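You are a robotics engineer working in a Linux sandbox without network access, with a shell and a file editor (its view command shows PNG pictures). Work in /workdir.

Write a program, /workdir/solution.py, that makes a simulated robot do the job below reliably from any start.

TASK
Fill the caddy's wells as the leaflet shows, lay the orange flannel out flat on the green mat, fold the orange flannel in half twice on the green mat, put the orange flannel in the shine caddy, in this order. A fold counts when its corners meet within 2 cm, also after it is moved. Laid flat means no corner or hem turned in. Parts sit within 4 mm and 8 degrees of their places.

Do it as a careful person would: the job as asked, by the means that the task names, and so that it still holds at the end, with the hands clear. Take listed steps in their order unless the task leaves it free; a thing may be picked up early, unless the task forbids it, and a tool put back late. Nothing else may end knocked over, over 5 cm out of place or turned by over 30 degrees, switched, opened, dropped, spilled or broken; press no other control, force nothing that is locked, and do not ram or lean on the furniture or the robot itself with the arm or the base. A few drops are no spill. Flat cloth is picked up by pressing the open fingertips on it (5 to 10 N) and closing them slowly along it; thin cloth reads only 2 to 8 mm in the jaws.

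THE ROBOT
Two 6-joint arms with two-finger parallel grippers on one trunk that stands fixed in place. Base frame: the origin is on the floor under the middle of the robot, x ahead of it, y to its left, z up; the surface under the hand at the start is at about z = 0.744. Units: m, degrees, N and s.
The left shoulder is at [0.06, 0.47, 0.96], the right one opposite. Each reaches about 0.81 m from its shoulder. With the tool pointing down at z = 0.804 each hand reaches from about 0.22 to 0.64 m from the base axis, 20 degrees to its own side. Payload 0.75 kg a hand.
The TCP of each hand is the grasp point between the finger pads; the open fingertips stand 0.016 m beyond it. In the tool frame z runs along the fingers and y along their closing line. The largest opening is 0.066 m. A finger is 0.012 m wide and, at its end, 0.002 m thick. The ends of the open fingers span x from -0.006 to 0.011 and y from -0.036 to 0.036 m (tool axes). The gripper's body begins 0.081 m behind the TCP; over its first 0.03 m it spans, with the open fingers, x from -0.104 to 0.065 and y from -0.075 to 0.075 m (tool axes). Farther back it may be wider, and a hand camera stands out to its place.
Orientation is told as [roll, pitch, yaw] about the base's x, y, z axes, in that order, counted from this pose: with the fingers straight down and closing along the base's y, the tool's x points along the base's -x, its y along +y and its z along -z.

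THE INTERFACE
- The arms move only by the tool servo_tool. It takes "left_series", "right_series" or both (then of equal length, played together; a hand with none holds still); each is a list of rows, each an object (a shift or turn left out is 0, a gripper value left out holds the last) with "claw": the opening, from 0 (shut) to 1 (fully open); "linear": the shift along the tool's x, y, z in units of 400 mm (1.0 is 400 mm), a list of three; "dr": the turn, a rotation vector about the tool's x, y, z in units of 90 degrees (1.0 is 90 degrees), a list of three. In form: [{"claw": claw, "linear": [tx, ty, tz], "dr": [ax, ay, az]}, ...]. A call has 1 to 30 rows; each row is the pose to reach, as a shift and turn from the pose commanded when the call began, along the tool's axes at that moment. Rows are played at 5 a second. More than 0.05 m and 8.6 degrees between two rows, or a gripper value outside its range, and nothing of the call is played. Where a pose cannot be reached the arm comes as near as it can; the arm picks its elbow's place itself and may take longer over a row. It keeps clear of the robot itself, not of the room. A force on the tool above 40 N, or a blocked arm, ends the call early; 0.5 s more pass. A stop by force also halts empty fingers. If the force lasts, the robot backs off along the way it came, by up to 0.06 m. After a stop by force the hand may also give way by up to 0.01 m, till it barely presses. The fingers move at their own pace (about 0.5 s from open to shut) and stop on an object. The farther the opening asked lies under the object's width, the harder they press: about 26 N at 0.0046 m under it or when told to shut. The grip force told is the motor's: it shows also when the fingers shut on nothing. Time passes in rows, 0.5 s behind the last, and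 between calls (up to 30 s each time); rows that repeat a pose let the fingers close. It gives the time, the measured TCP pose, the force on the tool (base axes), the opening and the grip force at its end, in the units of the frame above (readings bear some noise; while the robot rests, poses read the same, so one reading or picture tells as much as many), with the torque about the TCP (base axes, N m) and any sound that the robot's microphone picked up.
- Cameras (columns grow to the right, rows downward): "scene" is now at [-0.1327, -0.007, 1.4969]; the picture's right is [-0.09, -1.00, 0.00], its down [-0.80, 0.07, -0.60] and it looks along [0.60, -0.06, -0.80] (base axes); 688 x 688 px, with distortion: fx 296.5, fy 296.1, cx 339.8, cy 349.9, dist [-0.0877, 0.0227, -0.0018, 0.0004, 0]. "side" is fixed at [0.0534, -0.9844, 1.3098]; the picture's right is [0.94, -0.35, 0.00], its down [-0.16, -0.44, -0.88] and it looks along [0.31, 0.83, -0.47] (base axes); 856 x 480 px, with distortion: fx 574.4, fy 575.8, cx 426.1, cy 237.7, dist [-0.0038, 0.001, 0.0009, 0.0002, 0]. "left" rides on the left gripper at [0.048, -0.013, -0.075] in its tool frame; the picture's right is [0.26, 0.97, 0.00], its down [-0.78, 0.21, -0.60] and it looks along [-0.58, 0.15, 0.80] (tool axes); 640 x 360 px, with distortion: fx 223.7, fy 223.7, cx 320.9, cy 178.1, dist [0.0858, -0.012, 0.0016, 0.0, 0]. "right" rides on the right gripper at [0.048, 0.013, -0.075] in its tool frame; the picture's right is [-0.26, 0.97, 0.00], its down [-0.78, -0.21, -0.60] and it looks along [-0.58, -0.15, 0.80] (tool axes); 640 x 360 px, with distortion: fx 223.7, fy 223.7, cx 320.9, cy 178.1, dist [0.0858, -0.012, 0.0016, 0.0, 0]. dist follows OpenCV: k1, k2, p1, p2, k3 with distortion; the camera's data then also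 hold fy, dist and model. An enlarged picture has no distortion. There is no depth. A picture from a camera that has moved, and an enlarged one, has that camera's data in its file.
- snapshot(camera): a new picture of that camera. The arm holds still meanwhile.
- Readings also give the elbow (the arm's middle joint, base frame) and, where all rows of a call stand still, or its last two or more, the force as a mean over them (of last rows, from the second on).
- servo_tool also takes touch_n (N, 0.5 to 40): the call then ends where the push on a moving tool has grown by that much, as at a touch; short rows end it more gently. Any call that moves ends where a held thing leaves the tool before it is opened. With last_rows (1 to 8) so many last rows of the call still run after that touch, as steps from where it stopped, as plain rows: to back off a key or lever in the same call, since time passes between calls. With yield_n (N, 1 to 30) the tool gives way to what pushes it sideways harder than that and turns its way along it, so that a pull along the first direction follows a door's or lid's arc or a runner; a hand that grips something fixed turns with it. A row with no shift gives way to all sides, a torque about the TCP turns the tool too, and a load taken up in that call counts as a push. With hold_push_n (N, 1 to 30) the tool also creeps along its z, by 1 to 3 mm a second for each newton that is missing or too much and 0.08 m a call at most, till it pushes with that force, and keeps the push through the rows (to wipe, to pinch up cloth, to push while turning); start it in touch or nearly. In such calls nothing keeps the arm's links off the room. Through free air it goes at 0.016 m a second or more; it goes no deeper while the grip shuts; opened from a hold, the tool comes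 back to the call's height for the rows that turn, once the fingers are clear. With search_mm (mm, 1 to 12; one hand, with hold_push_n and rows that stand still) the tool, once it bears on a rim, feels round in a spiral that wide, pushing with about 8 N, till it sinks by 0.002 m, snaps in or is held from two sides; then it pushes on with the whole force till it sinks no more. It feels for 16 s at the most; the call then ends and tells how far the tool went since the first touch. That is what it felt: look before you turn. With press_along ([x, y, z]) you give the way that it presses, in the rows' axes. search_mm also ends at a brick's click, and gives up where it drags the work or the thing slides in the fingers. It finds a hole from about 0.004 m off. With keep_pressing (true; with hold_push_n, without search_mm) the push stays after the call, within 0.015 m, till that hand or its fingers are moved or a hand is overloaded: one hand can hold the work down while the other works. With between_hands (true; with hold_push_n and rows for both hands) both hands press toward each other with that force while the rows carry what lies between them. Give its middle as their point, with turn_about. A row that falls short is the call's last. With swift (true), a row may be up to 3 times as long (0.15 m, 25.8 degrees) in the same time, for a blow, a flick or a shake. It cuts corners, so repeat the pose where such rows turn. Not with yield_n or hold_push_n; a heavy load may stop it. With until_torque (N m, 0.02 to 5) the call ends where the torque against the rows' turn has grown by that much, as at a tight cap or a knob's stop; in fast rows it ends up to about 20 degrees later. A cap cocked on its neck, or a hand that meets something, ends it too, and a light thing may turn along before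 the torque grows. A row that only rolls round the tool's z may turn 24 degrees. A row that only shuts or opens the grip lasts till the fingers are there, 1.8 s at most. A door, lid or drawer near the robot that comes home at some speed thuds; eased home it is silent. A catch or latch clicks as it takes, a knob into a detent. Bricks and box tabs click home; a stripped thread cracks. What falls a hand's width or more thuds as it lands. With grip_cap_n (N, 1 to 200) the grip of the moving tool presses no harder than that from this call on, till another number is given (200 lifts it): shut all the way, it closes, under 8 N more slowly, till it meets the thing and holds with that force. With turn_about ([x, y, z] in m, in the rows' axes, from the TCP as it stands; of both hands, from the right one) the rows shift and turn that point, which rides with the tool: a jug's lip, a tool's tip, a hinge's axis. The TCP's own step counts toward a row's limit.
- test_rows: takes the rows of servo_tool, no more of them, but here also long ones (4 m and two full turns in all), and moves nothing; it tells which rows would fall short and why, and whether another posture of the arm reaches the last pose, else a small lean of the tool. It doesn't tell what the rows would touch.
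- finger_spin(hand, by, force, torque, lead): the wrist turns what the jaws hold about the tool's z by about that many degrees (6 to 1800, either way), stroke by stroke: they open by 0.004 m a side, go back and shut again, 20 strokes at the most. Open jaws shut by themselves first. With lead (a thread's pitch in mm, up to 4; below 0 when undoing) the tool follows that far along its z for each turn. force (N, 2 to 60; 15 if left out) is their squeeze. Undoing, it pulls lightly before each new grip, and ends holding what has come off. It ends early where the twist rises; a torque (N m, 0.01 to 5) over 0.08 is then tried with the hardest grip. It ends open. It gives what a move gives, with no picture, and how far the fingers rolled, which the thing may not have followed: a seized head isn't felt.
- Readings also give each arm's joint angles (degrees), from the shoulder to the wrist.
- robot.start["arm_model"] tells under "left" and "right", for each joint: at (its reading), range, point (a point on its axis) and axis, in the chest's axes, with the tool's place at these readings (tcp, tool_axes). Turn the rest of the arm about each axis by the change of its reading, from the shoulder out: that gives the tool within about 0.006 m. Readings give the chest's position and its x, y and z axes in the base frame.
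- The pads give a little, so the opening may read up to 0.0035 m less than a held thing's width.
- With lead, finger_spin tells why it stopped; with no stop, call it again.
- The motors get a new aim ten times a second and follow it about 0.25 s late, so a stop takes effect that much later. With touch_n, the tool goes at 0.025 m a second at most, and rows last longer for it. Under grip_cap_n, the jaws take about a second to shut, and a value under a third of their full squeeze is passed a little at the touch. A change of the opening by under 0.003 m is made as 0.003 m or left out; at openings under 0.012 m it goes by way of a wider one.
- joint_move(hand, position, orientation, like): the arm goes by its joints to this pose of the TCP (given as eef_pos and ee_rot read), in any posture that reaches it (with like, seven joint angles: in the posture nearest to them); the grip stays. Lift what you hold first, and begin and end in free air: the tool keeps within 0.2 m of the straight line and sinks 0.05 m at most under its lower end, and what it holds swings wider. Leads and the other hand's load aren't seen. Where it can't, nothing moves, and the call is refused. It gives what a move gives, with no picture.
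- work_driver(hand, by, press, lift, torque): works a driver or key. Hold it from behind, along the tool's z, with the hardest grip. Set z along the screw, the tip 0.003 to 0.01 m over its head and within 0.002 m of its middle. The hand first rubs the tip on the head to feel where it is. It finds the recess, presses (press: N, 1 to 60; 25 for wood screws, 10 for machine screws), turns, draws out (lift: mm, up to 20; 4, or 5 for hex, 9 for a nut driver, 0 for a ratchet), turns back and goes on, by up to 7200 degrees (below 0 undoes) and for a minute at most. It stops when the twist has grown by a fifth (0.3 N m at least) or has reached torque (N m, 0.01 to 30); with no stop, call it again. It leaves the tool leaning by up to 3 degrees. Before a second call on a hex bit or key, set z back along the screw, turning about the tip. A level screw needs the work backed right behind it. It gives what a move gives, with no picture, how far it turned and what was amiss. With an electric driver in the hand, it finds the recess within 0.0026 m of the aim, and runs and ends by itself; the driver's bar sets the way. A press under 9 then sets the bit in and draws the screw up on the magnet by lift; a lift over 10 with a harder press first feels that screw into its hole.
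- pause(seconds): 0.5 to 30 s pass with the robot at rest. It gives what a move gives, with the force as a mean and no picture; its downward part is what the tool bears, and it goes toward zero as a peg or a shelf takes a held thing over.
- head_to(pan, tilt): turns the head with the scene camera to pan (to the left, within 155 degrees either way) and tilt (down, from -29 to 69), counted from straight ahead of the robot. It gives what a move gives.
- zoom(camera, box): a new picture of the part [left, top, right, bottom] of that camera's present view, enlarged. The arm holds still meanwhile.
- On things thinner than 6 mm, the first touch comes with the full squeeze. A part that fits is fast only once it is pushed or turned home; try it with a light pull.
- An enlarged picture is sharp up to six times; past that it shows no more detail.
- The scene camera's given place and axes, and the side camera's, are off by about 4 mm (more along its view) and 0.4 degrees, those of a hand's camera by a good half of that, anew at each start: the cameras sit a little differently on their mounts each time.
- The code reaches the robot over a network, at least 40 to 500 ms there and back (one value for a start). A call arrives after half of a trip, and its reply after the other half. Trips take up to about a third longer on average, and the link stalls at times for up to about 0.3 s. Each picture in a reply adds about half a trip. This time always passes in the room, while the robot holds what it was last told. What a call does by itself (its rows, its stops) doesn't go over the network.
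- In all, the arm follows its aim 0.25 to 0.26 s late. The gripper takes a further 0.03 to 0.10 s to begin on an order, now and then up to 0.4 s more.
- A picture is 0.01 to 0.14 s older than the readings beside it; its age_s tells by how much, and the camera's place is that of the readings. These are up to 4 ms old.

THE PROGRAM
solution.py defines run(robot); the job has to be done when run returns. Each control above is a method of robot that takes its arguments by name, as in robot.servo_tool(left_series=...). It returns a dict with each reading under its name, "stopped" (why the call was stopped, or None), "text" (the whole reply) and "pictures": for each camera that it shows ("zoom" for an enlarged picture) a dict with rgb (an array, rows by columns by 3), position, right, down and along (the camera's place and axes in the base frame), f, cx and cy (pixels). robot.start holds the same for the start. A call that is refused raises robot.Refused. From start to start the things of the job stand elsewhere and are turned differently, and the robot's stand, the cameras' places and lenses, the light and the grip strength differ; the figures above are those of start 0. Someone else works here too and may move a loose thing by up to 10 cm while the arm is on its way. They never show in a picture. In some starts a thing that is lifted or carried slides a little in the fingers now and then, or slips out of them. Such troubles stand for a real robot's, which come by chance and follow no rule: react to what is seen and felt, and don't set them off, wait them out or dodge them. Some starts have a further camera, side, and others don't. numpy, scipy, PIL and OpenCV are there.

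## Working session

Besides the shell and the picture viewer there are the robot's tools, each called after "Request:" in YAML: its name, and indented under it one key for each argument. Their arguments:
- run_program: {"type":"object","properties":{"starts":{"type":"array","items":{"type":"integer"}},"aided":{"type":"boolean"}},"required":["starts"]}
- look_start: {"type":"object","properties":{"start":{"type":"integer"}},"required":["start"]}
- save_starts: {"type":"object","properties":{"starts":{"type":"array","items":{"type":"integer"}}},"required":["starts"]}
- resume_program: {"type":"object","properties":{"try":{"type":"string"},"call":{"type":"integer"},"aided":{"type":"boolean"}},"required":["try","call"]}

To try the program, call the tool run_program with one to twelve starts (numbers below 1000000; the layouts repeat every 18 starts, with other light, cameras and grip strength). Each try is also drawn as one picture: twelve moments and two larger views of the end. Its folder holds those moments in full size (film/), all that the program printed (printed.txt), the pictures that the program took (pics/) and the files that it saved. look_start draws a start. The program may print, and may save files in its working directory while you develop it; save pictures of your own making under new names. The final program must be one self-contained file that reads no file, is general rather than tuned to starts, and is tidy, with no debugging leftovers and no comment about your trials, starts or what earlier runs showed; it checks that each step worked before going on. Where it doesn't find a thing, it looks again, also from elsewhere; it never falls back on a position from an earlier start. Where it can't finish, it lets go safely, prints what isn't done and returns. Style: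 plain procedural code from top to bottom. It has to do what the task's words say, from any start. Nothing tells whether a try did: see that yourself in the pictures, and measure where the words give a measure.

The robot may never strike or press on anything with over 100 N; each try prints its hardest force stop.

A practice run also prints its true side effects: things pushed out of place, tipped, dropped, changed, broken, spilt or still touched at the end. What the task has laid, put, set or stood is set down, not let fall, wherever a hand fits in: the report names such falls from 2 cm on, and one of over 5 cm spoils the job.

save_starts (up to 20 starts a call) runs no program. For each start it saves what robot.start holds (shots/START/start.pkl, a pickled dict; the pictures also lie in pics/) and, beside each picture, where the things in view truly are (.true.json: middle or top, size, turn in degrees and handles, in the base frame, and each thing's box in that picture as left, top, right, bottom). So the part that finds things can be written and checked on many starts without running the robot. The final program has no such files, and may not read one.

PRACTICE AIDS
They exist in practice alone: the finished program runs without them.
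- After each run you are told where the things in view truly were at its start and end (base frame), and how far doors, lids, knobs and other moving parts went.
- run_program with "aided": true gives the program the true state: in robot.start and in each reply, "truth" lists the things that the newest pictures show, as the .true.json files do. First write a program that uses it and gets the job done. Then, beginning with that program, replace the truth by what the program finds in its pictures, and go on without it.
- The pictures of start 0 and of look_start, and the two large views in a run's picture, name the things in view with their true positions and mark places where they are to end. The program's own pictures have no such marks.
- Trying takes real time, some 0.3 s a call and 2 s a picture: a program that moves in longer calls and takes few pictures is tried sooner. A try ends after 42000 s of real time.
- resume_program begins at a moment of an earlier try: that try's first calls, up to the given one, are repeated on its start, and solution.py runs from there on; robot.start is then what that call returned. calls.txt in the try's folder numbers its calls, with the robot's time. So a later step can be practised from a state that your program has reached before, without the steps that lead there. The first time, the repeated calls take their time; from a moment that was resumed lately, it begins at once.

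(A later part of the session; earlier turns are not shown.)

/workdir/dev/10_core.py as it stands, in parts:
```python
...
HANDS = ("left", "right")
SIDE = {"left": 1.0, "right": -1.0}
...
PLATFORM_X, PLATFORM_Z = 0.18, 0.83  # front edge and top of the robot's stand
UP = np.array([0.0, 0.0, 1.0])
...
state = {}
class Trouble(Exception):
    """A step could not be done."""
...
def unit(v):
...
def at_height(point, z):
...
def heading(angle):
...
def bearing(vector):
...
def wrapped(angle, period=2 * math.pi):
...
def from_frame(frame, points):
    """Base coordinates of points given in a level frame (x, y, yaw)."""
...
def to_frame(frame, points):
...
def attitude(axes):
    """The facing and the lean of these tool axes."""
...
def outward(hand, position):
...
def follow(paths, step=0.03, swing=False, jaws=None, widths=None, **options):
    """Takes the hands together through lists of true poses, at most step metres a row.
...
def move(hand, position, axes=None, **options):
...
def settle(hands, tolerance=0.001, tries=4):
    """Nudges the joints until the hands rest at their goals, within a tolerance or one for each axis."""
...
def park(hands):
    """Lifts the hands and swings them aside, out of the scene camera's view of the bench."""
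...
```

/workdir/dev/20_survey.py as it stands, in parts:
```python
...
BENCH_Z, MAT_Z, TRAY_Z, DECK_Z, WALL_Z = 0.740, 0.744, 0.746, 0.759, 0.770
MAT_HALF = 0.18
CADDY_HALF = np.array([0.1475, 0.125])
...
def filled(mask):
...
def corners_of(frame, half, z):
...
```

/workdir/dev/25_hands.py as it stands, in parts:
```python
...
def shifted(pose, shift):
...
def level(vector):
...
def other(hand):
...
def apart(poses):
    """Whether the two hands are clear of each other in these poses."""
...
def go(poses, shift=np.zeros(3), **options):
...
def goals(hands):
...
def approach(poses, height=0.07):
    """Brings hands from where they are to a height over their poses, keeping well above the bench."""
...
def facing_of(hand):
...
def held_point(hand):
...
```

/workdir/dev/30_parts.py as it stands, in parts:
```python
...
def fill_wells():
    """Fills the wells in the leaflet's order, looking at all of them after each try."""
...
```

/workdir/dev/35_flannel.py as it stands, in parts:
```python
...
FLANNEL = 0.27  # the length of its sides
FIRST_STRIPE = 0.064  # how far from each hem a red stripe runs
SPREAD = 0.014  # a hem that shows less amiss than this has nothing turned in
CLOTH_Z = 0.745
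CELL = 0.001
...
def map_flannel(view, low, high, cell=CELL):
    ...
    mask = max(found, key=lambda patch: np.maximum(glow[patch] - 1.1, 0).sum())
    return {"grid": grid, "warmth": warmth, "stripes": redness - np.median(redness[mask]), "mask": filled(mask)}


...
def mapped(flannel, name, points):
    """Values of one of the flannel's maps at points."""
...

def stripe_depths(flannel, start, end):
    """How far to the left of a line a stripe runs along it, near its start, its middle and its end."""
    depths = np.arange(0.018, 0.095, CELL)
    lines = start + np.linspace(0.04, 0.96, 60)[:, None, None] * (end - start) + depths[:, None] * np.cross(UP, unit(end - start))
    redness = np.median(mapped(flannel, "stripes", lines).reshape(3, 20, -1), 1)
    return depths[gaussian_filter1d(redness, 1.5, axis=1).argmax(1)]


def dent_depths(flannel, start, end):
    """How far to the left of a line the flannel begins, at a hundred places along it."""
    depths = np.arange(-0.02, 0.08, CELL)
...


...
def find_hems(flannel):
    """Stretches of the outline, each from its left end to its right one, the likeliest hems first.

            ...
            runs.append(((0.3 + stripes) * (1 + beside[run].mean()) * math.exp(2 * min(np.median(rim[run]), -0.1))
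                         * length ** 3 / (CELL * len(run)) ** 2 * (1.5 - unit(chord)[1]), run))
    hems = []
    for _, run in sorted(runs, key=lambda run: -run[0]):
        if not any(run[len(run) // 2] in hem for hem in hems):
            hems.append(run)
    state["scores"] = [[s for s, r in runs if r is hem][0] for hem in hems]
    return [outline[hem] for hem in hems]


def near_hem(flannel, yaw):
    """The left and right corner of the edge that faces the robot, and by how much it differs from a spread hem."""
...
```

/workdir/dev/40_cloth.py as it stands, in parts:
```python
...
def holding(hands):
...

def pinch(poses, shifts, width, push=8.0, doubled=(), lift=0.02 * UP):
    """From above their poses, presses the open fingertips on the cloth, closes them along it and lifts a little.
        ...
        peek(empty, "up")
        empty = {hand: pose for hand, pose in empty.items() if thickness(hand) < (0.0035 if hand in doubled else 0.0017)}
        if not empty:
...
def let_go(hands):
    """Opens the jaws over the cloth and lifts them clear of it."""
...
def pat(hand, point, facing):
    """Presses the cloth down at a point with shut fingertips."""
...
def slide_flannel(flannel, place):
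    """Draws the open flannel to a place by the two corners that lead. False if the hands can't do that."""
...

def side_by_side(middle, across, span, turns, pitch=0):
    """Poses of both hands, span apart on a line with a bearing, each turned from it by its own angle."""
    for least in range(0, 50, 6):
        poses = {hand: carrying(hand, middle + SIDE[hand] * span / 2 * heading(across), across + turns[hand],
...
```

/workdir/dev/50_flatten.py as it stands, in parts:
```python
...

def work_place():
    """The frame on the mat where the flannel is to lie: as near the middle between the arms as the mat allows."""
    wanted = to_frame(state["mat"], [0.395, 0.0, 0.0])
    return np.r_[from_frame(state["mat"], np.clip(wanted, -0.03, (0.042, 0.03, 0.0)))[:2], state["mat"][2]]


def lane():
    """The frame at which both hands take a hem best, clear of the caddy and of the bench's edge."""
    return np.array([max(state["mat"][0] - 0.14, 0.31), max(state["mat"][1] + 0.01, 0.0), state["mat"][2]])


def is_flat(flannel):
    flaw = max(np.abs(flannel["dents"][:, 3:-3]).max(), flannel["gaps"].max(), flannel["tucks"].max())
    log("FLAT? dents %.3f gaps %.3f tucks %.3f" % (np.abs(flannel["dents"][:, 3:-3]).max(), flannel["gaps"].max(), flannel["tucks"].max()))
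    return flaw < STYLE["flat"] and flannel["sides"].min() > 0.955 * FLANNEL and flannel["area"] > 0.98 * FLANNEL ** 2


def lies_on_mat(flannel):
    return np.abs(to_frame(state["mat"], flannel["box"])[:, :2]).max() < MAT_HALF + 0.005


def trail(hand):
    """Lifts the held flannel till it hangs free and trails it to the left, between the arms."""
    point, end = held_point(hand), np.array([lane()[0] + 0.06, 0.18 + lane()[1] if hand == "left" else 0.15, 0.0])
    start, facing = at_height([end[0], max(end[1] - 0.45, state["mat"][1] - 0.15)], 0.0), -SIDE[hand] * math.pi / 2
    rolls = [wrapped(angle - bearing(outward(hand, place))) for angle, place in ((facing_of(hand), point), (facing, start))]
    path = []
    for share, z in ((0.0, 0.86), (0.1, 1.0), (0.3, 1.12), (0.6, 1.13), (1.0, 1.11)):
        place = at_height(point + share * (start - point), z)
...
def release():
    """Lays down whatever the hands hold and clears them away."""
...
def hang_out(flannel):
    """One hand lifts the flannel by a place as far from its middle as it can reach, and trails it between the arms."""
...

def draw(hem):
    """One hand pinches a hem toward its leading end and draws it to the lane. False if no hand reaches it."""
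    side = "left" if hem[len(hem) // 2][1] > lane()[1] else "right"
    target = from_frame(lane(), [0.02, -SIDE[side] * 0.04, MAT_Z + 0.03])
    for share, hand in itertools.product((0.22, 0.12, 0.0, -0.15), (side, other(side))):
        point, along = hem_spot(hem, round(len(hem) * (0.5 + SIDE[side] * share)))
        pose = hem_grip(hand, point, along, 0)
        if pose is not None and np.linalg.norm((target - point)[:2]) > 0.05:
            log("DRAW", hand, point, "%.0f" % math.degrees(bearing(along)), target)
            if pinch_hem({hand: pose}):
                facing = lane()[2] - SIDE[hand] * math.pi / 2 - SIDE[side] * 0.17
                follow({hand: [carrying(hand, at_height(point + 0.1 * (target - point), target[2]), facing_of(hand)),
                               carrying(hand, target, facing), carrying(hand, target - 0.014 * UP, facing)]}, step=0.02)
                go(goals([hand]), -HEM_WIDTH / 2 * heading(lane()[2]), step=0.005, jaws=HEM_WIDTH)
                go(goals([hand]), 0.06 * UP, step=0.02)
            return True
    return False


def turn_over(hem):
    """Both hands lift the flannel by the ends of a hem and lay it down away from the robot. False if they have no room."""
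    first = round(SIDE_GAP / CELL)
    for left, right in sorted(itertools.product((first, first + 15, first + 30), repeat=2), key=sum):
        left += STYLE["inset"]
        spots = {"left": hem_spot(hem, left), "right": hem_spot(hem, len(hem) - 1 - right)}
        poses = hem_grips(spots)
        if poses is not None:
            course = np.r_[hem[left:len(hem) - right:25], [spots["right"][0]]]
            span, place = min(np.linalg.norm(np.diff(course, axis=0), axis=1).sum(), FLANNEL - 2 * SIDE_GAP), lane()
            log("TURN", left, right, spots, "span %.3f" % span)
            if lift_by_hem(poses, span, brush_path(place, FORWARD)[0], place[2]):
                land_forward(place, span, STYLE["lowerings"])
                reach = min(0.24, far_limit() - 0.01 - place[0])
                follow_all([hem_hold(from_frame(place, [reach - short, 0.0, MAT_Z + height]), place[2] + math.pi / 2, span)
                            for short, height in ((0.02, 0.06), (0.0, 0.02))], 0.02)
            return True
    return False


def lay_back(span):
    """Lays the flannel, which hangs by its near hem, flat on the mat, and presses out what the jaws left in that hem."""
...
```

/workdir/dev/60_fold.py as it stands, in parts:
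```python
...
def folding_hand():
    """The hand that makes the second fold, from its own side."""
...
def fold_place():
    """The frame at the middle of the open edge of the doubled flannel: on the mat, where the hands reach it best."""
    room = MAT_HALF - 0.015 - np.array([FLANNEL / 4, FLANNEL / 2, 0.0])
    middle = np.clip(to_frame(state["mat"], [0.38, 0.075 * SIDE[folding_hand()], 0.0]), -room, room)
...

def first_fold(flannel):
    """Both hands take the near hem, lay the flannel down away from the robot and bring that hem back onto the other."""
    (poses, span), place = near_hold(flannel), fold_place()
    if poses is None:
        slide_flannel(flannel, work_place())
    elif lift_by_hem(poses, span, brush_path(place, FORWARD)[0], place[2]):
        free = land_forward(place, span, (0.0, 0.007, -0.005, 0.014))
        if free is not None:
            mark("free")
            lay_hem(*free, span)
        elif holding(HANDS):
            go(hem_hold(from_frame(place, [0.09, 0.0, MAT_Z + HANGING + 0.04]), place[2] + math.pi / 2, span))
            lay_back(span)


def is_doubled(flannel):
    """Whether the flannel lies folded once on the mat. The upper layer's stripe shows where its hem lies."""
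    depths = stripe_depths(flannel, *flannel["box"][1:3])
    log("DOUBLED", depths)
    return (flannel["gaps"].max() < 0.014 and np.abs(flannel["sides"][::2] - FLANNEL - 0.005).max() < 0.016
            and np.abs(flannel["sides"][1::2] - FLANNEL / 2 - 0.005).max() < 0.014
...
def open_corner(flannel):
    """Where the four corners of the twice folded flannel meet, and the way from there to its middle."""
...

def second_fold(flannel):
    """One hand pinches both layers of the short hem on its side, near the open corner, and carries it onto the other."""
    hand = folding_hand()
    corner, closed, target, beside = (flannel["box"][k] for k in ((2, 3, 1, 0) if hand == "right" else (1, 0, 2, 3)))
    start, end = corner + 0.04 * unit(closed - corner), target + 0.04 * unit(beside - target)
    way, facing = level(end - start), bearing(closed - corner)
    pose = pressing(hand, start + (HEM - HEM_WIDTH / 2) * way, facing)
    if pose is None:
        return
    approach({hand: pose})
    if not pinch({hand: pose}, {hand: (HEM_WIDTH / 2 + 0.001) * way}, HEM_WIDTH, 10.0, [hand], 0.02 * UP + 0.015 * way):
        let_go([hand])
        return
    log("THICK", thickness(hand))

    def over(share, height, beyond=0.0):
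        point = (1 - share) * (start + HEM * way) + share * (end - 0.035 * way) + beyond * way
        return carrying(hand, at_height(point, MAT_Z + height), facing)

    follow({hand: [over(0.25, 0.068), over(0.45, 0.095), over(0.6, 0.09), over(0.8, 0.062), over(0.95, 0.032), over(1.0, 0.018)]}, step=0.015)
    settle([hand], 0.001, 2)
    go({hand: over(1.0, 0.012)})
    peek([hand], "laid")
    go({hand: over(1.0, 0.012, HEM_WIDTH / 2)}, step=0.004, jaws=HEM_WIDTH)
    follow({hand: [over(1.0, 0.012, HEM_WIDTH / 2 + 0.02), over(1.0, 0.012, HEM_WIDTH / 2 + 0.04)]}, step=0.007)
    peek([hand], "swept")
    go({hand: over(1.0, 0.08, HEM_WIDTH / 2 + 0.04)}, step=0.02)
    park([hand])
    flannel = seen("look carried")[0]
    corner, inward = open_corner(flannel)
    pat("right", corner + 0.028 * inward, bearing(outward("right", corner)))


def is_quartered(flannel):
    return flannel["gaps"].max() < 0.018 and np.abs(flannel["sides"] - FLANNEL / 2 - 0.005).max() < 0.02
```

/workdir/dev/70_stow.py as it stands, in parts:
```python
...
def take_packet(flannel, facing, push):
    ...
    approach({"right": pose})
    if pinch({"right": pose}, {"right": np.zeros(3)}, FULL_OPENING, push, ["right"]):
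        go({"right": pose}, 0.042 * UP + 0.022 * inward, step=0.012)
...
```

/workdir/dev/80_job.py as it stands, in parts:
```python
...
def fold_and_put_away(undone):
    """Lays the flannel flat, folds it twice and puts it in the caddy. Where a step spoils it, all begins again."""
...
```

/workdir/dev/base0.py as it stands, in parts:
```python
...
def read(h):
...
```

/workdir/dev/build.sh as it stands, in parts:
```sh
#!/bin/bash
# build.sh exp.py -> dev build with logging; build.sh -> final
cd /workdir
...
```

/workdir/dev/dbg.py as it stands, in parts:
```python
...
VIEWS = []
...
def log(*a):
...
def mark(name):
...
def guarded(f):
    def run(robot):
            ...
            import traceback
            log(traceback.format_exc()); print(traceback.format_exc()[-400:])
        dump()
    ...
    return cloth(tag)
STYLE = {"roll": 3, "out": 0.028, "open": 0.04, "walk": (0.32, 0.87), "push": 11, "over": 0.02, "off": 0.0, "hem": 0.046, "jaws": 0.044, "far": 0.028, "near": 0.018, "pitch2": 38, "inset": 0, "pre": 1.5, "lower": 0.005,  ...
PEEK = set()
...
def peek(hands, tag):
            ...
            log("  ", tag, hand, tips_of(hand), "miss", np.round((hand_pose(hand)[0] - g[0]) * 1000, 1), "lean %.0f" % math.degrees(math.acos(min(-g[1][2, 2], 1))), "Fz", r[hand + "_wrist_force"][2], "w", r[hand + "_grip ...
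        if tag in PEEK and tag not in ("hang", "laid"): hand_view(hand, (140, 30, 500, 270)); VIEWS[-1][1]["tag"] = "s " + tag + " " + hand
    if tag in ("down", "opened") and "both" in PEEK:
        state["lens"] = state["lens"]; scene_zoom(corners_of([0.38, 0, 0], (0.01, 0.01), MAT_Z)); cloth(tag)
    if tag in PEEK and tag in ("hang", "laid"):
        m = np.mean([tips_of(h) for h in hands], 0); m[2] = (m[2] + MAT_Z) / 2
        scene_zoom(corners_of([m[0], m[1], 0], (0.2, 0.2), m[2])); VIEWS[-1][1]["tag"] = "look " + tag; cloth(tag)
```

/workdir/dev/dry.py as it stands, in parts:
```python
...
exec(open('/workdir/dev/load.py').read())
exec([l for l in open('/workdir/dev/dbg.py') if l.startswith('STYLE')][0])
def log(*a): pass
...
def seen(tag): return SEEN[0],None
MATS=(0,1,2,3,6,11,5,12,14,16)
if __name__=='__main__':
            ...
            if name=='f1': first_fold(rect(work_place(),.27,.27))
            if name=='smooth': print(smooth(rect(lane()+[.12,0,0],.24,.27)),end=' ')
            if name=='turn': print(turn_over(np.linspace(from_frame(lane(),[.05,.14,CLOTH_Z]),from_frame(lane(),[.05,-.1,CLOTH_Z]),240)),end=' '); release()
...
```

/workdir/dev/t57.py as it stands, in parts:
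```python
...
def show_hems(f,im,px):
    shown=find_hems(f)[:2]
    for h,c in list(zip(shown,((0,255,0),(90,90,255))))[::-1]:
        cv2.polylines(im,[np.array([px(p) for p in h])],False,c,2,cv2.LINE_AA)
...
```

```bash
cd /workdir && python3 - <<'E'
def sub(p,a,b):
    s=open(p).read(); assert a in s,(p,a); open(p,'w').write(s.replace(a,b))
def between(p,a,b,new):
    s=open(p).read(); i=s.index(a); j=s.index(b,i) if b else len(s); open(p,'w').write(s[:i]+new+s[j:])
p='dev/35_flannel.py'
sub(p,'SPREAD = 0.014','SPREAD = 0.016')
sub(p,'''    return {"grid": grid, "warmth": warmth, "stripes": redness - np.median(redness[mask]), "mask": filled(mask)}''',
'''    redness, sheen = redness - np.median(redness[mask]), np.maximum(np.median(warmth[mask]) - warmth, 0)
    return {"grid": grid, "warmth": warmth, "stripes": redness - 0.25 * sheen, "mask": filled(mask)}''')
between(p,'def stripe_depths','def dent_depths','''def stripe_depths(flannel, start, end):
    """How far to the left of a line a stripe runs along it, near its start, its middle and its end."""
    depths = np.arange(0.011, 0.102, CELL)
    lines = start + np.linspace(0.04, 0.96, 60)[:, None, None] * (end - start) + depths[:, None] * np.cross(UP, unit(end - start))
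    redness = gaussian_filter1d(mapped(flannel, "stripes", lines), 1.0, axis=1)
    contrast = np.clip(redness[:, 7:-7] - np.maximum(redness[:, :-14], redness[:, 14:]), -0.02, 0.15)
    return depths[7:-7][contrast.reshape(3, 20, -1).mean(1).argmax(1)]


''')
sub(p,'(1.5 - unit(chord)[1])','(1 - 0.25 * unit(chord)[1])')
sub(p,'''"""Stretches of the outline, each from its left end to its right one, the likeliest hems first.''','''"""Stretches of the outline, running anticlockwise, each with a score that tells how much it looks like a hem.''')
between(p,'''    hems = []
    for _, run in sorted''','def near_hem','''    hems = []
    for score, run in sorted(runs, key=lambda run: -run[0]):
        if not any(run[len(run) // 2] in hem for _, hem in hems):
            hems.append((score, run))
    return [(score, outline[hem]) for score, hem in hems]


''')
sub('dev/t57.py','''    shown=find_hems(f)[:2]
''','''    got=find_hems(f)[:2]; shown=[h for _,h in got]; state['scores']=[s for s,_ in got]
''')
E
python3 dev/t52.py '07[125]'; python3 dev/t66.py | head -20; cat > dev/t65.py <<'E'
__name__='y'
exec(open('dev/t57.py').read())
D=pickle.load(open('/tmp/states.pkl','rb'))
draw([d for d in D if d[0]=='075' and d[2].startswith('round') and d[5]['open']<.85 or d[2]=='round0' and d[0]=='072' and d[1] in (3,7,9,11)],show_hems,9,180)
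E
python3 dev/t65.py
```

```text
260
16 first_fold [66. 67. 66.] [66. 67. 66.] [0.12 0.11 0.11]
22 first_fold [59. 61. 58.] [59. 61. 58.] [0.1  0.04 0.06]
3 first_fold [62. 62. 60.] [62. 62. 60.] [0.12 0.12 0.09]
9 first_fold [66. 67. 65.] [66. 67. 65.] [0.11 0.11 0.11]
1 first_fold [54. 64. 67.] [54. 64. 67.] [0.05 0.06 0.1 ]
16 first_fold [66. 66. 66.] [66. 66. 66.] [0.11 0.11 0.1 ]
19 first_fold [65. 63. 58.] [65. 63. 58.] [0.11 0.11 0.08]
20 first_fold [67. 68. 66.] [67. 68. 66.] [0.11 0.1  0.09]
24 first_fold [59. 60. 58.] [59. 60. 58.] [0.02 0.09 0.11]
5 first_fold [69. 69. 67.] [69. 69. 67.] [0.1  0.11 0.1 ]
```

View /workdir/pics/m.png

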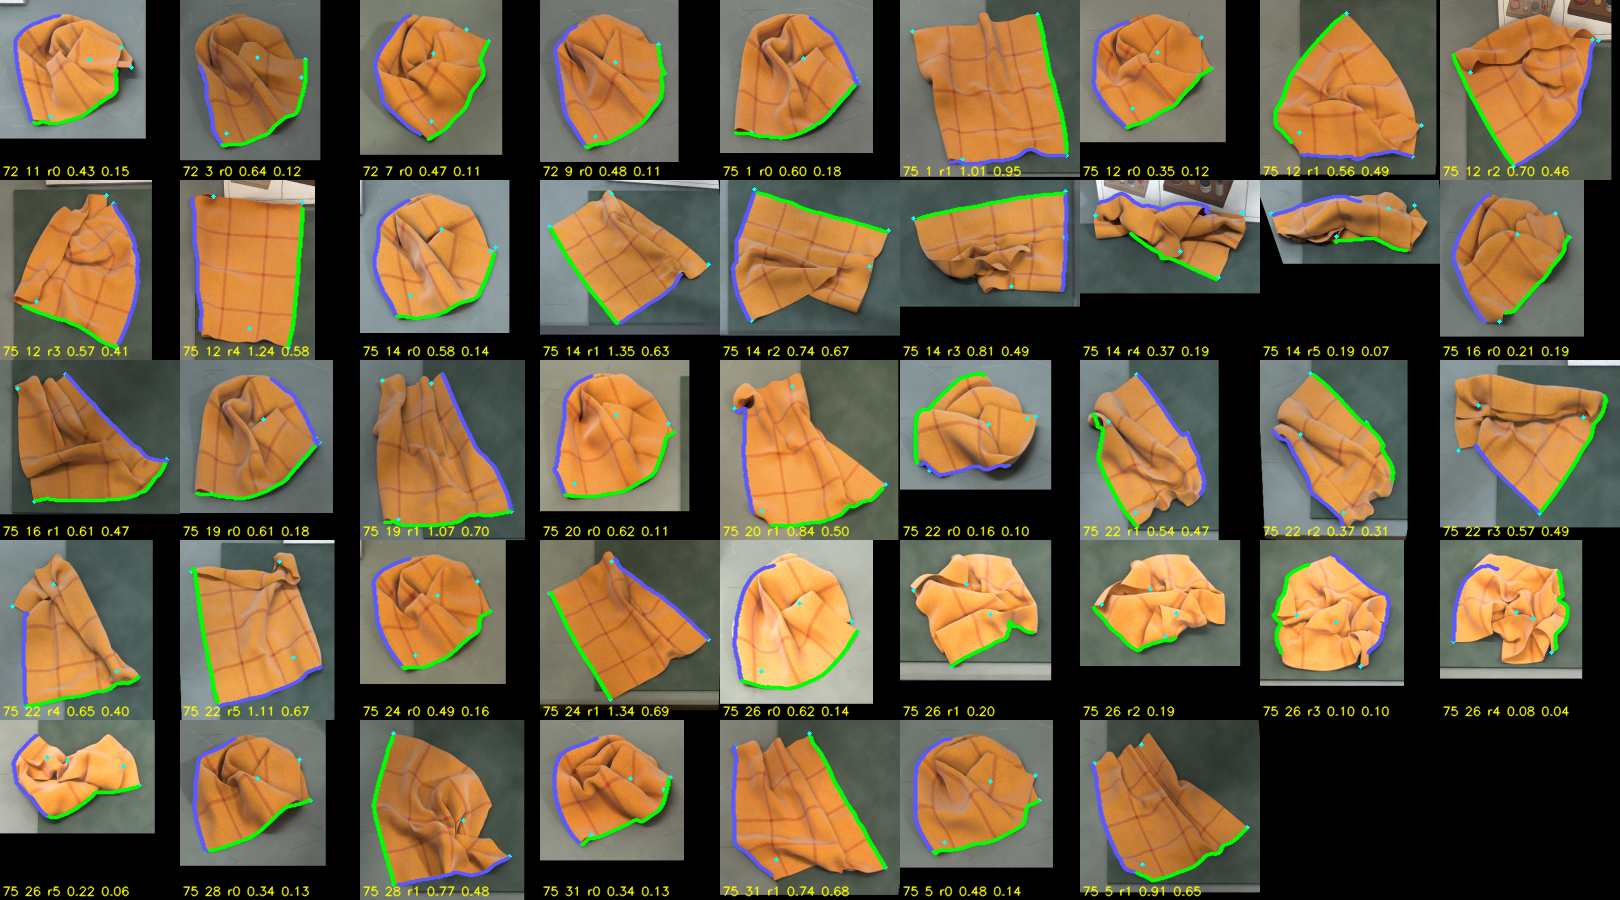

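```bash
cd /workdir && cat > dev/ed.py <<'E'
def sub(p,a,b):
    s=open(p).read(); assert a in s,(p,a); open(p,'w').write(s.replace(a,b))
def between(p,a,b,new):
    s=open(p).read(); i=s.index(a); j=s.index(b,i) if b else len(s); open(p,'w').write(s[:i]+new+s[j:])
E
cat > dev/45_hems.py <<'E'


# ---------------------------------------------------------------- holding the flannel by a hem

HEM = 0.03  # how much of a hem is gathered into the jaws
HEM_WIDTH = 0.04
SIDE_GAP = 0.018  # how far from its ends both hands pinch a hem
HANGING = 0.24  # how far the flannel hangs down from them
FACE_TO_FACE = {"left": math.pi, "right": 0.0}
# Reach and rise of the hands as the free hem meets the mat. It has to brush the mat first, or it tucks under.
BRUSH = ((-0.087, 0.042), (-0.087, 0.022), (-0.04, 0.009), (0.008, -0.004), (0.053, -0.036), (0.097, -0.077), (0.14, -0.108),
         (0.18, -0.132))


def line_of(left, right):
    """The middle, bearing and length of the line from a point on the right to one on the left."""
    return (left + right) / 2, bearing(left - right), np.linalg.norm((left - right)[:2])


def hem_spot(hem, index):
    """A point of a hem, and the way into the flannel from there."""
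    near = hem[max(index - 14, 0):index + 15]
    return near.mean(0), np.cross(UP, level(near[-1] - near[0]))


def hem_grip(hand, spot, toward, pitch):
    """A pose with the open jaws astride a hem at a spot, facing along the hem toward a point, or None."""
    point, inward = spot
    inside, along = point + (HEM - HEM_WIDTH / 2) * inward, np.cross(inward, UP)
    if np.all(np.abs(to_frame(state["caddy"], inside)[:2]) < CADDY_HALF + 0.025):
        return None
    return pressing(hand, inside, bearing(along if along @ (toward - point) > 0 else -along), pitch)


def hem_grips(spots):
    """Poses of both hands at two spots of a hem, or None if they have no room there."""
    for pitch in (14, 22, 30):
        poses = {hand: hem_grip(hand, spots[hand], spots[other(hand)][0], pitch) for hand in HANDS}
        if None in poses.values():
            break
        if apart(poses):
            return poses
    return None


def pinch_hem(poses, spots):
    """Gathers a hem against the fingers that stand on the cloth. False, with the hands clear, if one stays empty."""
    approach({hand: shifted(pose, -0.015 * heading(attitude(pose[1])[0])) for hand, pose in poses.items()})
    if pinch(poses, {hand: (HEM_WIDTH / 2 + 0.001) * spots[hand][1] for hand in poses}, HEM_WIDTH):
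        log("HEM", ["%.4f" % thickness(hand) for hand in poses])
        return True
    let_go(poses)
    return False


def hem_hold(place, reach, height, span):
    """Poses of the hands that face each other, span apart, at a height over the mat and so far beyond a place."""
    middle, across = from_frame(place, [reach, 0.0, MAT_Z + height]), place[2] + math.pi / 2
    for least in range(0, 50, 6):
        poses = {hand: carrying(hand, middle + SIDE[hand] * span / 2 * heading(across), across + FACE_TO_FACE[hand],
                                14 * heading(across + FACE_TO_FACE[hand]), least) for hand in HANDS}
        if apart(poses):
            break
    return poses


def carry_hem(place, stages, span, step):
    """Takes the hem in both hands through stages, each a reach beyond a place and a height."""
    path = [hem_hold(place, reach, height, span) for reach, height in stages]
    follow({hand: [poses[hand] for poses in path] for hand in HANDS}, step=step)


def brush_stages(place, length):
    """The stages that land a hem, this far below the hands, at a place. They keep clear of the robot's stand."""
    reaches, rises = np.transpose(BRUSH)
    lacking = np.maximum(PLATFORM_X + 0.025 - place[0] - reaches[:3], 0)
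    return np.c_[reaches + np.r_[lacking, lacking[2] * np.array([0.6, 0.4, 0.2, 0.0, 0.0])], length + rises]


def lift_by_hem(poses, spots, span, place):
    """Both hands pinch a hem, peel the flannel off and carry it, this far apart, to a place. False if they missed."""
    if not pinch_hem(poses, spots):
        return False
    middle, across, _ = line_of(held_point("left"), held_point("right"))
    peeled = np.r_[(middle + 0.04 * (spots["left"][1] + spots["right"][1]))[:2], across - math.pi / 2]
    reach, height = brush_stages(place, HANGING)[0]
    way = np.r_[from_frame(place, [reach, 0.0, 0.0])[:2] - peeled[:2], wrapped(place[2] - peeled[2])]
    path = [hem_hold(peeled, 0.0, 0.18, span)] + [hem_hold(peeled + share * way, 0.0, height, span) for share in np.linspace(0, 1, 5)]
    follow({hand: [poses[hand] for poses in path] for hand in HANDS}, step=0.025)
    return holding(HANDS)


def land_hem(place, span, lowerings):
    """Lands the free hem of the hanging flannel at a place, and again from other heights till it lies spread there.

    Gives the frame at the middle of that hem, or None if it isn't spread, and the frame that the hands went along."""
    region = corners_of(np.r_[from_frame(place, [0.03, 0, 0])[:2], place[2]], (0.1, FLANNEL / 2 + 0.05), CLOTH_Z)
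    track, free, aside = place, None, 0.0
    for count, lower in enumerate(lowerings):
        track = np.r_[from_frame(track, [0.0, -aside, 0.0])[:2], place[2]]
        stages = brush_stages(track, HANGING - lower)
        if count:
            carry_hem(track, [(0.09, stages[0, 1])], span, 0.03)
        carry_hem(track, stages[:2], span, 0.025)
        peek(HANDS, "hang")
        carry_hem(track, stages[2:], span, 0.06)
        flannel = map_flannel(scene_zoom(region), region.min(0), region.max(0))
        VIEWS[-1][1]["tag"] = "look free"; cloth("free")
        if flannel is None or not holding(HANDS):
            return None, track
        left, right, flaw = near_hem(flannel, place[2])
        log("FREE", np.ravel([to_frame(place, c)[:2] for c in (left, right)]), "flaw %.3f" % flaw)
        middle, across, _ = line_of(left, right)
        free = np.r_[middle[:2], across - math.pi / 2] if flaw < SPREAD else None
        aside = to_frame(place, middle)[1] if flaw < 2 * SPREAD else 0.0
        if free is not None and abs(aside) < 0.012:
            break
    return free, track


def lay_out(track, span):
    """Lays the rest of the flannel down beyond its landed hem, short of the leaflet."""
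    reach = min(0.24, state["mat"][0] + MAT_HALF - 0.015 - track[0])
    carry_hem(track, [(reach - 0.02, 0.06), (reach, 0.02)], span, 0.02)


def near_spots(flannel):
    """The spots for both hands at the ends of the near hem."""
    left, right, _ = near_hem(flannel, state["mat"][2])
    along, dents = level(right - left), dent_depths(flannel, left, right)
    ends = [end + SIDE[hand] * STYLE["gap"] * along + np.median(dent) * np.cross(UP, along)
            for hand, end, dent in zip(HANDS, (left, right), (dents[4:12], dents[-12:-4]))]
    return {hand: (end, np.cross(UP, level(ends[1] - ends[0]))) for hand, end in zip(HANDS, ends)}
E
python3 - <<'E'
exec(open('dev/ed.py').read())
p='dev/40_cloth.py'
between(p,'\n\ndef side_by_side',None,'')
sub(p,'push=8.0, doubled=(), lift','push=8.0, lift')
sub(p,'thickness(hand) < (0.0035 if hand in doubled else 0.0017)}','thickness(hand) < 0.0017}')
p='dev/50_flatten.py'
between(p,'def work_place','def trail','''def work_place():
    """The frame on the mat where the flannel is to lie: as near the middle between the arms as the mat allows."""
    wanted = to_frame(state["mat"], [0.445, 0.0, 0.0])
    return np.r_[from_frame(state["mat"], np.clip(wanted, (-0.02, -0.03, 0.0), (0.042, 0.03, 0.0)))[:2], state["mat"][2]]


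def landing():
    """The frame at the middle of the flannel's near hem, when it lies at that place."""
    return np.r_[from_frame(work_place(), [-FLANNEL / 2, 0.0, 0.0])[:2], state["mat"][2]]


def lane():
    """The frame at which both hands take a hem best, clear of the caddy and of the bench's edge."""
    return np.array([landing()[0], max(landing()[1], 0.0), state["mat"][2]])


def is_flat(flannel):
    dents = np.abs(flannel["dents"][:, 12:-12]).max()
    log("FLAT? dents %.3f gaps %.3f tucks %.3f" % (dents, flannel["gaps"].max(), flannel["tucks"].max()))
    return (max(dents, flannel["gaps"].max()) < SPREAD and flannel["tucks"].max() < 0.013
            and flannel["sides"].min() > 0.955 * FLANNEL and flannel["area"] > 0.98 * FLANNEL ** 2)


def lies_on_mat(flannel):
    return np.abs(to_frame(state["mat"], flannel["box"])[:, :2]).max() < MAT_HALF + 0.007


''')
between(p,'def draw(',None,'''def draw(hem):
    """One hand pinches a hem toward its leading end and pulls it to the lane. False if no hand can do that."""
    side = "left" if hem[len(hem) // 2][1] > lane()[1] else "right"
    target = at_height([max(lane()[0] + 0.025, 0.33), lane()[1] - SIDE[side] * 0.04], MAT_Z + 0.03)
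    for share, hand in itertools.product((0.22, 0.12, 0.0, -0.15), (side, other(side))):
        point, inward = spot = hem_spot(hem, round(len(hem) * (0.5 + SIDE[side] * share)))
        if np.linalg.norm((target - point)[:2]) < 0.05 or level(target - point) @ inward > 0.4:
            continue
        pose = hem_grip(hand, spot, point + SIDE[hand] * np.cross(inward, UP), 0)
        if pose is not None:
            log("DRAW", hand, point, "%.0f" % math.degrees(bearing(inward)), target)
            if pinch_hem({hand: pose}, {hand: spot}):
                facing = lane()[2] - SIDE[hand] * math.pi / 2 - SIDE[side] * 0.17
                follow({hand: [carrying(hand, at_height(point + 0.1 * (target - point), target[2]), facing_of(hand)),
                               carrying(hand, target, facing), carrying(hand, target - 0.014 * UP, facing)]}, step=0.02)
                go(goals([hand]), -HEM_WIDTH / 2 * heading(lane()[2]), step=0.005, jaws=HEM_WIDTH)
                go(goals([hand]), 0.06 * UP, step=0.02)
            return True
    return False


def turn_over(hem):
    """Both hands lift the flannel by the ends of a hem and lay it down away from the robot. False if they have no room."""
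    gaps = round(SIDE_GAP / CELL) + np.array([0, 15, 30])
    for (first, last), hands in itertools.product(sorted(itertools.product(gaps, gaps), key=sum), (HANDS, HANDS[::-1])):
        spots = dict(zip(hands, (hem_spot(hem, first), hem_spot(hem, len(hem) - 1 - last))))
        poses = hem_grips(spots) if spots["left"][0][1] > spots["right"][0][1] - 0.05 else None
        if poses is not None:
            course = np.r_[hem[first:len(hem) - last:25], [hem[-1 - last]]]
            span = min(np.linalg.norm(np.diff(course, axis=0), axis=1).sum(), FLANNEL - 2 * SIDE_GAP)
            place = landing() if len(hem) * CELL > 0.8 * FLANNEL else lane()
            log("TURN", hands[0], first, last, len(hem), np.ravel([spots[h][0][:2] for h in hands]), "span %.3f" % span)
            if lift_by_hem(poses, spots, span, place):
                lay_out(land_hem(place, span, (0.0, 0.012))[1], span)
            return True
    return False


def open_out(flannel):
    """Turns the flannel over by a likely hem, or draws a much likelier one within reach. False if neither can be done."""
    moves = [(weight * score, action, hem) for score, hem in find_hems(flannel)[:4] for weight, action in ((1.0, turn_over), (0.4, draw))]
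    return any(action(hem) for _, action, hem in sorted(moves, key=lambda move: -move[0]))


def lay_flat():
    """Works on the flannel until it lies flat on the mat, and gives its map."""
    best, idle = 0.0, 0
    for count in range(STYLE["rounds"]):
        flannel = seen("look round%d" % count)[0]
        flat = is_flat(flannel)
        if flat and lies_on_mat(flannel):
            return flannel
        best, idle = max(best, flannel["area"]), 0 if flannel["area"] > min(1.05 * best, 0.8 * FLANNEL ** 2) else idle + 1
        if idle == 4 or not (flat and slide_flannel(flannel, work_place()) or open_out(flannel)):
            best = 0.0
            hang_out(flannel)
        release()
    raise Trouble("the flannel would not lie flat")
''')
p='dev/60_fold.py'
sub(p,'room = MAT_HALF - 0.015 - np.array([FLANNEL / 4, FLANNEL / 2, 0.0])','room = MAT_HALF - np.array([FLANNEL / 4 + 0.025, FLANNEL / 2 + 0.015, 0.0])')
between(p,'def first_fold','def is_doubled','''def first_fold(flannel):
    """Both hands take the near hem, lay the flannel down away from the robot and bring that hem back onto the other."""
    spots, place = near_spots(flannel), fold_place()
    poses, span = hem_grips(spots), line_of(spots["left"][0], spots["right"][0])[2]
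    if poses is None:
        slide_flannel(flannel, work_place()) or open_out(flannel)
    elif lift_by_hem(poses, spots, span, place):
        free, track = land_hem(place, span, (0.0, 0.007, -0.005, 0.014))
        if free is None:
            lay_out(track, span)
            return
        mark("free")
        carry_hem(free, [(0.1, 0.07), (0.065, 0.042), (0.038, 0.028), (0.018, 0.018)], span, 0.014)
        settle(HANDS, 0.001, 2)
        go(hem_hold(free, 0.018 - HEM_WIDTH / 2, 0.018, span), step=0.004, jaws=HEM_WIDTH)
        go(goals(HANDS), 0.045 * UP, step=0.02)


''')
sub(p,'''    return (flannel["gaps"].max() < 0.014 and''','''    return (flannel["gaps"].max() < 0.018 and''')
between(p,'def second_fold','def is_quartered','''def second_fold(flannel):
    """One hand pinches both layers of the short hem on its side, near the open corner, and carries it onto the other."""
    hand = folding_hand()
    corner, closed, target, beside = (flannel["box"][k] for k in ((2, 3, 1, 0) if hand == "right" else (1, 0, 2, 3)))
    start, end = corner + 0.04 * unit(closed - corner), target + 0.04 * unit(beside - target)
    way, facing = level(end - start), bearing(closed - corner)
    gather, roll = STYLE["pinch2"]
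    width = gather + 0.01
    pose = pressing(hand, start + (gather - width / 2) * way, facing, 0, roll * way)
    if pose is None:
        return

    def over(share, height, beyond=0.0):
        point = (1 - share) * (start + gather * way) + share * (end - (gather + 0.005) * way) + beyond * way
        return carrying(hand, at_height(point, MAT_Z + height), facing)

    approach({hand: pose})
    if not pinch({hand: pose}, {hand: (width / 2 + 0.001) * way}, width, 10.0, 0.02 * UP + 0.015 * way):
        return
    go({hand: over(0.25, 0.068)}, step=0.015)
    share = covered(corner + 0.02 * heading(facing) + 0.03 * way)
    log("THICK %.4f covered %.2f" % (thickness(hand), share)); cloth("lifted")
    if share > 0.3:
        follow({hand: [over(0.1, 0.035), over(0.0, 0.014, -0.012)]}, step=0.015)
        go({hand: over(0.0, 0.014, -0.012 - width / 2)}, step=0.004, jaws=width)
        go(goals([hand]), 0.06 * UP, step=0.02)
        return
    follow({hand: [over(0.45, 0.095), over(0.6, 0.09), over(0.8, 0.062), over(0.95, 0.032), over(1.0, 0.018)]}, step=0.015)
    settle([hand], 0.001, 2)
    go({hand: over(1.0, 0.012)})
    peek([hand], "laid")
    go({hand: over(1.0, 0.012, width / 2)}, step=0.004, jaws=width)
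    peek([hand], "opened")
    follow({hand: [over(1.0, 0.012, width / 2 + 0.02), over(1.0, 0.012, width / 2 + 0.04)]}, step=0.007)
    peek([hand], "swept")
    go({hand: over(1.0, 0.08, width / 2 + 0.04)}, step=0.02)
    park([hand])
    flannel = seen("look carried")[0]
    corner, inward = open_corner(flannel)
    pat("right", corner + 0.028 * inward, bearing(outward("right", corner)))


''')
sub('dev/70_stow.py','FULL_OPENING, push, ["right"])','FULL_OPENING, push)')
p='dev/dbg.py'
between(p,'STYLE = {','PEEK =','STYLE = {"rounds": 9, "tries": 1, "gap": 0.018, "pinch2": (0.03, 3.0)}\n')
sub(p,'log(traceback.format_exc()); print(traceback.format_exc()[-400:])','log(traceback.format_exc()); print(traceback.format_exc().splitlines()[-1][-80:])')
sub(p,'''if tag in PEEK and tag not in ("hang", "laid"): hand''','''if tag in PEEK and tag not in ("hang", "laid", "opened"): hand''')
sub(p,'''if tag in PEEK and tag in ("hang", "laid"):''','''if tag in PEEK and tag in ("hang", "laid", "opened"):''')
sub(p,'''        scene_zoom(corners_of([m[0], m[1], 0], (0.2, 0.2), m[2]))''','''        scene_zoom(corners_of([m[0], m[1], 0], (0.2 if tag == "hang" else 0.12,) * 2, m[2]))''')
E
sed -n 60,100p dev/dry.py
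```

```text
            if name=='turn': print(turn_over(np.linspace(from_frame(lane(),[.05,.14,CLOTH_Z]),from_frame(lane(),[.05,-.1,CLOTH_Z]),240)),end=' '); release()
            if name=='draw': print(draw(np.linspace([.46,.38,CLOTH_Z],[.58,.2,CLOTH_Z],220)),end=' '); release()
            if name=='hang': hang_out(rect((.45,.1,.3),.15,.2)); release()
            if name=='slide': print(slide_flannel(rect(work_place()-[.025,0,0],.27,.27),work_place()),end=' ')
            if name=='f2': x,y,yaw=fold_place(); SEEN[0]=quarter(); second_fold(rect((x+.0675,y,yaw),.135,.27))
            if name=='stow': stow(quarter(),11)
            park(HANDS)
        except Exception as e:
            import traceback; print('ERR',traceback.format_exc()[-300:])
        report('%s %2d %s'%(name,n,PIT[-4:])); PIT.clear()
```

```bash
cd /workdir && python3 - <<'E'
exec(open('dev/ed.py').read())
p='dev/dry.py'
between(p,"            if name=='smooth'","            if name=='draw'",'''            if name=='turn': print(turn_over(np.linspace([.36,.14+lane()[1],CLOTH_Z],[.34,-.1+lane()[1],CLOTH_Z],240)),end=' '); release()
            if name=='far': print(turn_over(np.linspace([.49,-.1,CLOTH_Z],[.5,.16,CLOTH_Z],260)),end=' '); release()
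            if name=='side': print(turn_over(np.linspace([.51,.1,CLOTH_Z],[.3,.03,CLOTH_Z],230)),end=' '); release()
            if name=='side2': print(turn_over(np.linspace([.3,-.03,CLOTH_Z],[.51,0,CLOTH_Z],230)),end=' '); release()
''')
sub(p,"MATS=(0,1,2,3,6,11,5,12,14,16)","MATS=(0,1,5,14)")
E
time python3 dev/dry.py 0 draw turn far side side2 f1 slide f2 stow 2>&1 | cut -c1-200
```

```text
True draw  0 [0]  l q2< 71 q4   -0..  0 q5  63.. 89 q6   -0.. 38 j 14 x0.233 short 0 clash 0
True draw  1 [0]  l q2< 72 q4   -1..  0 q5  63.. 89 q6   -0.. 41 j 12 x0.252 short 0 clash 0
True draw  5 [0]  l q2< 67 q4   -0..  0 q5  61.. 89 q6   -0.. 40 j  9 x0.246 short 0 clash 0
True draw 14 [18]  l q2< 63 q4  -18..  2 q5  38.. 89 q6   -0.. 51 j  9 x0.242 short 0 clash 0
True turn  0 [14, 14]  l q2< 73 q4  -19..  0 q5  36.. 95 q6   -0.. 66 j 10 x0.213 r q2< 59 q4   -0.. 16 q5  35.. 91 q6  -74..  0 j 12 x0.214 short 0 clash 0
True turn  1 [14, 14]  l q2< 73 q4  -25..  0 q5  29.. 95 q6   -0.. 69 j  9 x0.251 r q2< 66 q4   -0.. 15 q5  35.. 91 q6  -74..  0 j 11 x0.252 short 0 clash 0
True turn  5 [14, 14]  l q2< 67 q4  -20..  0 q5  35.. 92 q6   -0.. 71 j 10 x0.222 r q2< 72 q4   -0.. 14 q5  39.. 93 q6  -60..  0 j 12 x0.221 short 0 clash 0
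True turn 14 [14, 14]  l q2< 57 q4  -20..  0 q5  35.. 92 q6   -0.. 71 j  9 x0.204 r q2< 65 q4   -0.. 13 q5  39.. 93 q6  -57..  0 j 10 x0.204 short 0 clash 0
True far  0 [14, 14]  l q2< 72 q4  -16..  0 q5  47.. 93 q6   -0.. 69 j 11 x0.213 r q2< 64 q4   -0.. 16 q5  50.. 89 q6  -76..  0 j  9 x0.213 short 0 clash 0
True far  1 [14, 14]  l q2< 73 q4  -21..  0 q5  35.. 89 q6   -0.. 69 j 10 x0.251 r q2< 65 q4   -0.. 15 q5  50.. 89 q6  -75..  0 j 10 x0.251 short 0 clash 0
True far  5 [14, 14]  l q2< 66 q4  -16..  0 q5  48.. 89 q6   -0.. 69 j  9 x0.222 r q2< 71 q4   -0.. 14 q5  50.. 89 q6  -61..  0 j 11 x0.221 short 0 clash 0
True far 14 [14, 14]  l q2< 59 q4  -16..  0 q5  48.. 89 q6   -0.. 69 j  7 x0.204 r q2< 64 q4   -0.. 13 q5  50.. 89 q6  -58..  0 j  8 x0.204 short 0 clash 0
True side  0 [0, 22, 0, 30]  l q2< 82 q4  -17..  0 q5  42.. 92 q6   -0..124 j 15 x0.213 r q2< 59 q4  -42.. 17 q5  36.. 89 q6  -73.. 83 j 15 x0.213 short 0 clash 0
True side  1 [0, 22, 0, 30]  l q2< 82 q4  -26..  0 q5  27.. 92 q6   -0..124 j 11 x0.250 r q2< 67 q4  -42.. 16 q5  36.. 89 q6  -73.. 83 j 10 x0.250 short 0 clash 0
True side  5 [0, 22, 0, 30]  l q2< 81 q4  -17..  0 q5  51.. 89 q6   -0..124 j  9 x0.221 r q2< 72 q4  -42.. 14 q5  36.. 89 q6  -60.. 83 j 11 x0.221 short 0 clash 0
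True side 14 [-2, 22, -2, 30]  l q2< 79 q4  -18..  2 q5  43.. 90 q6   -0..124 j 11 x0.203 r q2< 62 q4  -42.. 15 q5  36.. 89 q6  -58.. 83 j  7 x0.203 short 0 clash 0
False side2  0 [-22, 22, -22, 30]  short 0 clash 0
False side2  1 [-22, 22, -22, 30]  short 0 clash 0
False side2  5 [-22, 22, -22, 30]  short 0 clash 0
False side2 14 [-22, 22, -22, 30]  short 0 clash 0
f1  0 [14, 14]  l q2< 72 q4  -17..  0 q5  40.. 94 q6   -0.. 60 j 11 x0.223 r q2< 58 q4   -0.. 28 q5  24.. 89 q6  -77..  0 j  9 x0.224 short 0 clash 0
f1  1 [14, 14]  l q2< 72 q4  -21..  0 q5  35.. 93 q6   -0.. 66 j  9 x0.251 r q2< 65 q4   -0.. 25 q5  28.. 89 q6  -77..  0 j 10 x0.251 short 0 clash 0
f1  5 [14, 14]  l q2< 62 q4  -21..  0 q5  28.. 89 q6   -0.. 72 j  9 x0.224 r q2< 72 q4   -0.. 16 q5  33.. 92 q6  -60..  0 j 14 x0.224 short 0 clash 0
f1 14 [14, 14]  l q2< 54 q4  -22..  0 q5  23.. 89 q6   -0.. 74 j  9 x0.224 r q2< 66 q4   -0.. 17 q5  28.. 92 q6  -60..  0 j 14 x0.224 short 0 clash 0
True slide  0 [26, 10, 34, 10]  l q2< 73 q4  -27..  0 q5  40.. 89 q6   -0.. 48 j 10 x0.278 r q2< 60 q4   -0..  9 q5  48.. 89 q6  -50..  0 j  5 x0.278 short 0 clash 0
True slide  1 [32, 10, 42, 10]  l q2< 74 q4  -26..  0 q5  25.. 89 q6   -0.. 36 j  9 x0.278 r q2< 66 q4   -0..  6 q5  51.. 89 q6  -33..  0 j  8 x0.278 short 0 clash 0
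True slide  5 [10, 10, 10, 16]  l q2< 67 q4   -1..  0 q5  52.. 89 q6   -0..  7 j  9 x0.278 r q2< 73 q4   -0..  0 q5  55.. 89 q6   -1..  1 j 12 x0.278 short 0 clash 0
True slide 14 [10, 10, 10, 10]  l q2< 57 q4   -1..  0 q5  43.. 89 q6   -0..  4 j  6 x0.278 r q2< 66 q4   -1..  0 q5  52.. 89 q6   -0..  6 j 10 x0.278 short 0 clash 0
f2  0 [0, 0]  r q2< 71 q4   -0..  4 q5  36.. 89 q6   -3.. 61 j 11 x0.255 short 0 clash 0
f2  1 [0, 0]  r q2< 72 q4   -0..  4 q5  39.. 89 q6   -3.. 59 j 14 x0.268 short 0 clash 0
f2  5 [0, 0]  l q2< 72 q4   -4..  0 q5  38.. 89 q6  -62..  0 j 11 x0.247 r q2< 58 q4   -0..  0 q5  58.. 89 q6   -1..  0 j  7 x0.273 short 0 clash 0
f2 14 [0, 0]  l q2< 72 q4   -4..  0 q5  38.. 89 q6  -62..  0 j 11 x0.247 r q2< 58 q4   -0..  0 q5  58.. 89 q6   -1..  0 j  7 x0.273 short 0 clash 0
stow  0 [0]  r q2< 66 q4   -0..  0 q5  44..100 q6  -83.. 60 j  8 x0.278 short 0 clash 0
stow  1 [0]  r q2< 70 q4   -0..  0 q5  59..108 q6  -85.. 57 j 12 x0.278 short 0 clash 0
stow  5 [0]  r q2< 67 q4   -0..  1 q5  55..106 q6 -116.. 13 j 14 x0.278 short 0 clash 0
stow 14 [0]  r q2< 67 q4   -0..  0 q5  42..107 q6 -111.. 13 j 22 x0.278 short 0 clash 0
real	0m10.338s
user	0m10.357s
sys	0m0.158s
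```

```bash
cd /workdir && cat > dev/e40.py <<'E'

@guarded
def run(robot):
    prepare(robot)
    fill_wells()
    mark("filled")
    PEEK.update(["laid", "opened"])
    v = round(state["lens"]["f"] * 10) % 4
    STYLE["gap"] = (0.018, 0.03)[v % 2]; STYLE["pinch2"] = ((0.03, 3.0), (0.048, 2.0))[v // 2]; log("VARIANT", STYLE["gap"], STYLE["pinch2"])
    undone = []
    fold_and_put_away(undone)
    log("PAIRS", pairs(cloth("end")))
E
dev/build.sh dev/_cache.py dev/e40.py; python3 - <<'E'
import pickle,zlib,base64
exec(open('/workdir/dev/_cache.py').read())
print(sorted((k[0],round(k[-2]*10)%4) for k in pickle.loads(zlib.decompress(base64.b64decode(CACHE)))))
E
```

```text
2354 solution.py
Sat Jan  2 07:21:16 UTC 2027
[(0.047, 0), (0.047, 1), (0.047, 1), (0.047, 1), (0.047, 1), (0.047, 2), (0.047, 3), (0.048, 2), (0.048, 2), (0.048, 2), (0.048, 2), (0.048, 2), (0.048, 2), (0.048, 3), (0.048, 3), (0.048, 3), (0.048, 3)]
```

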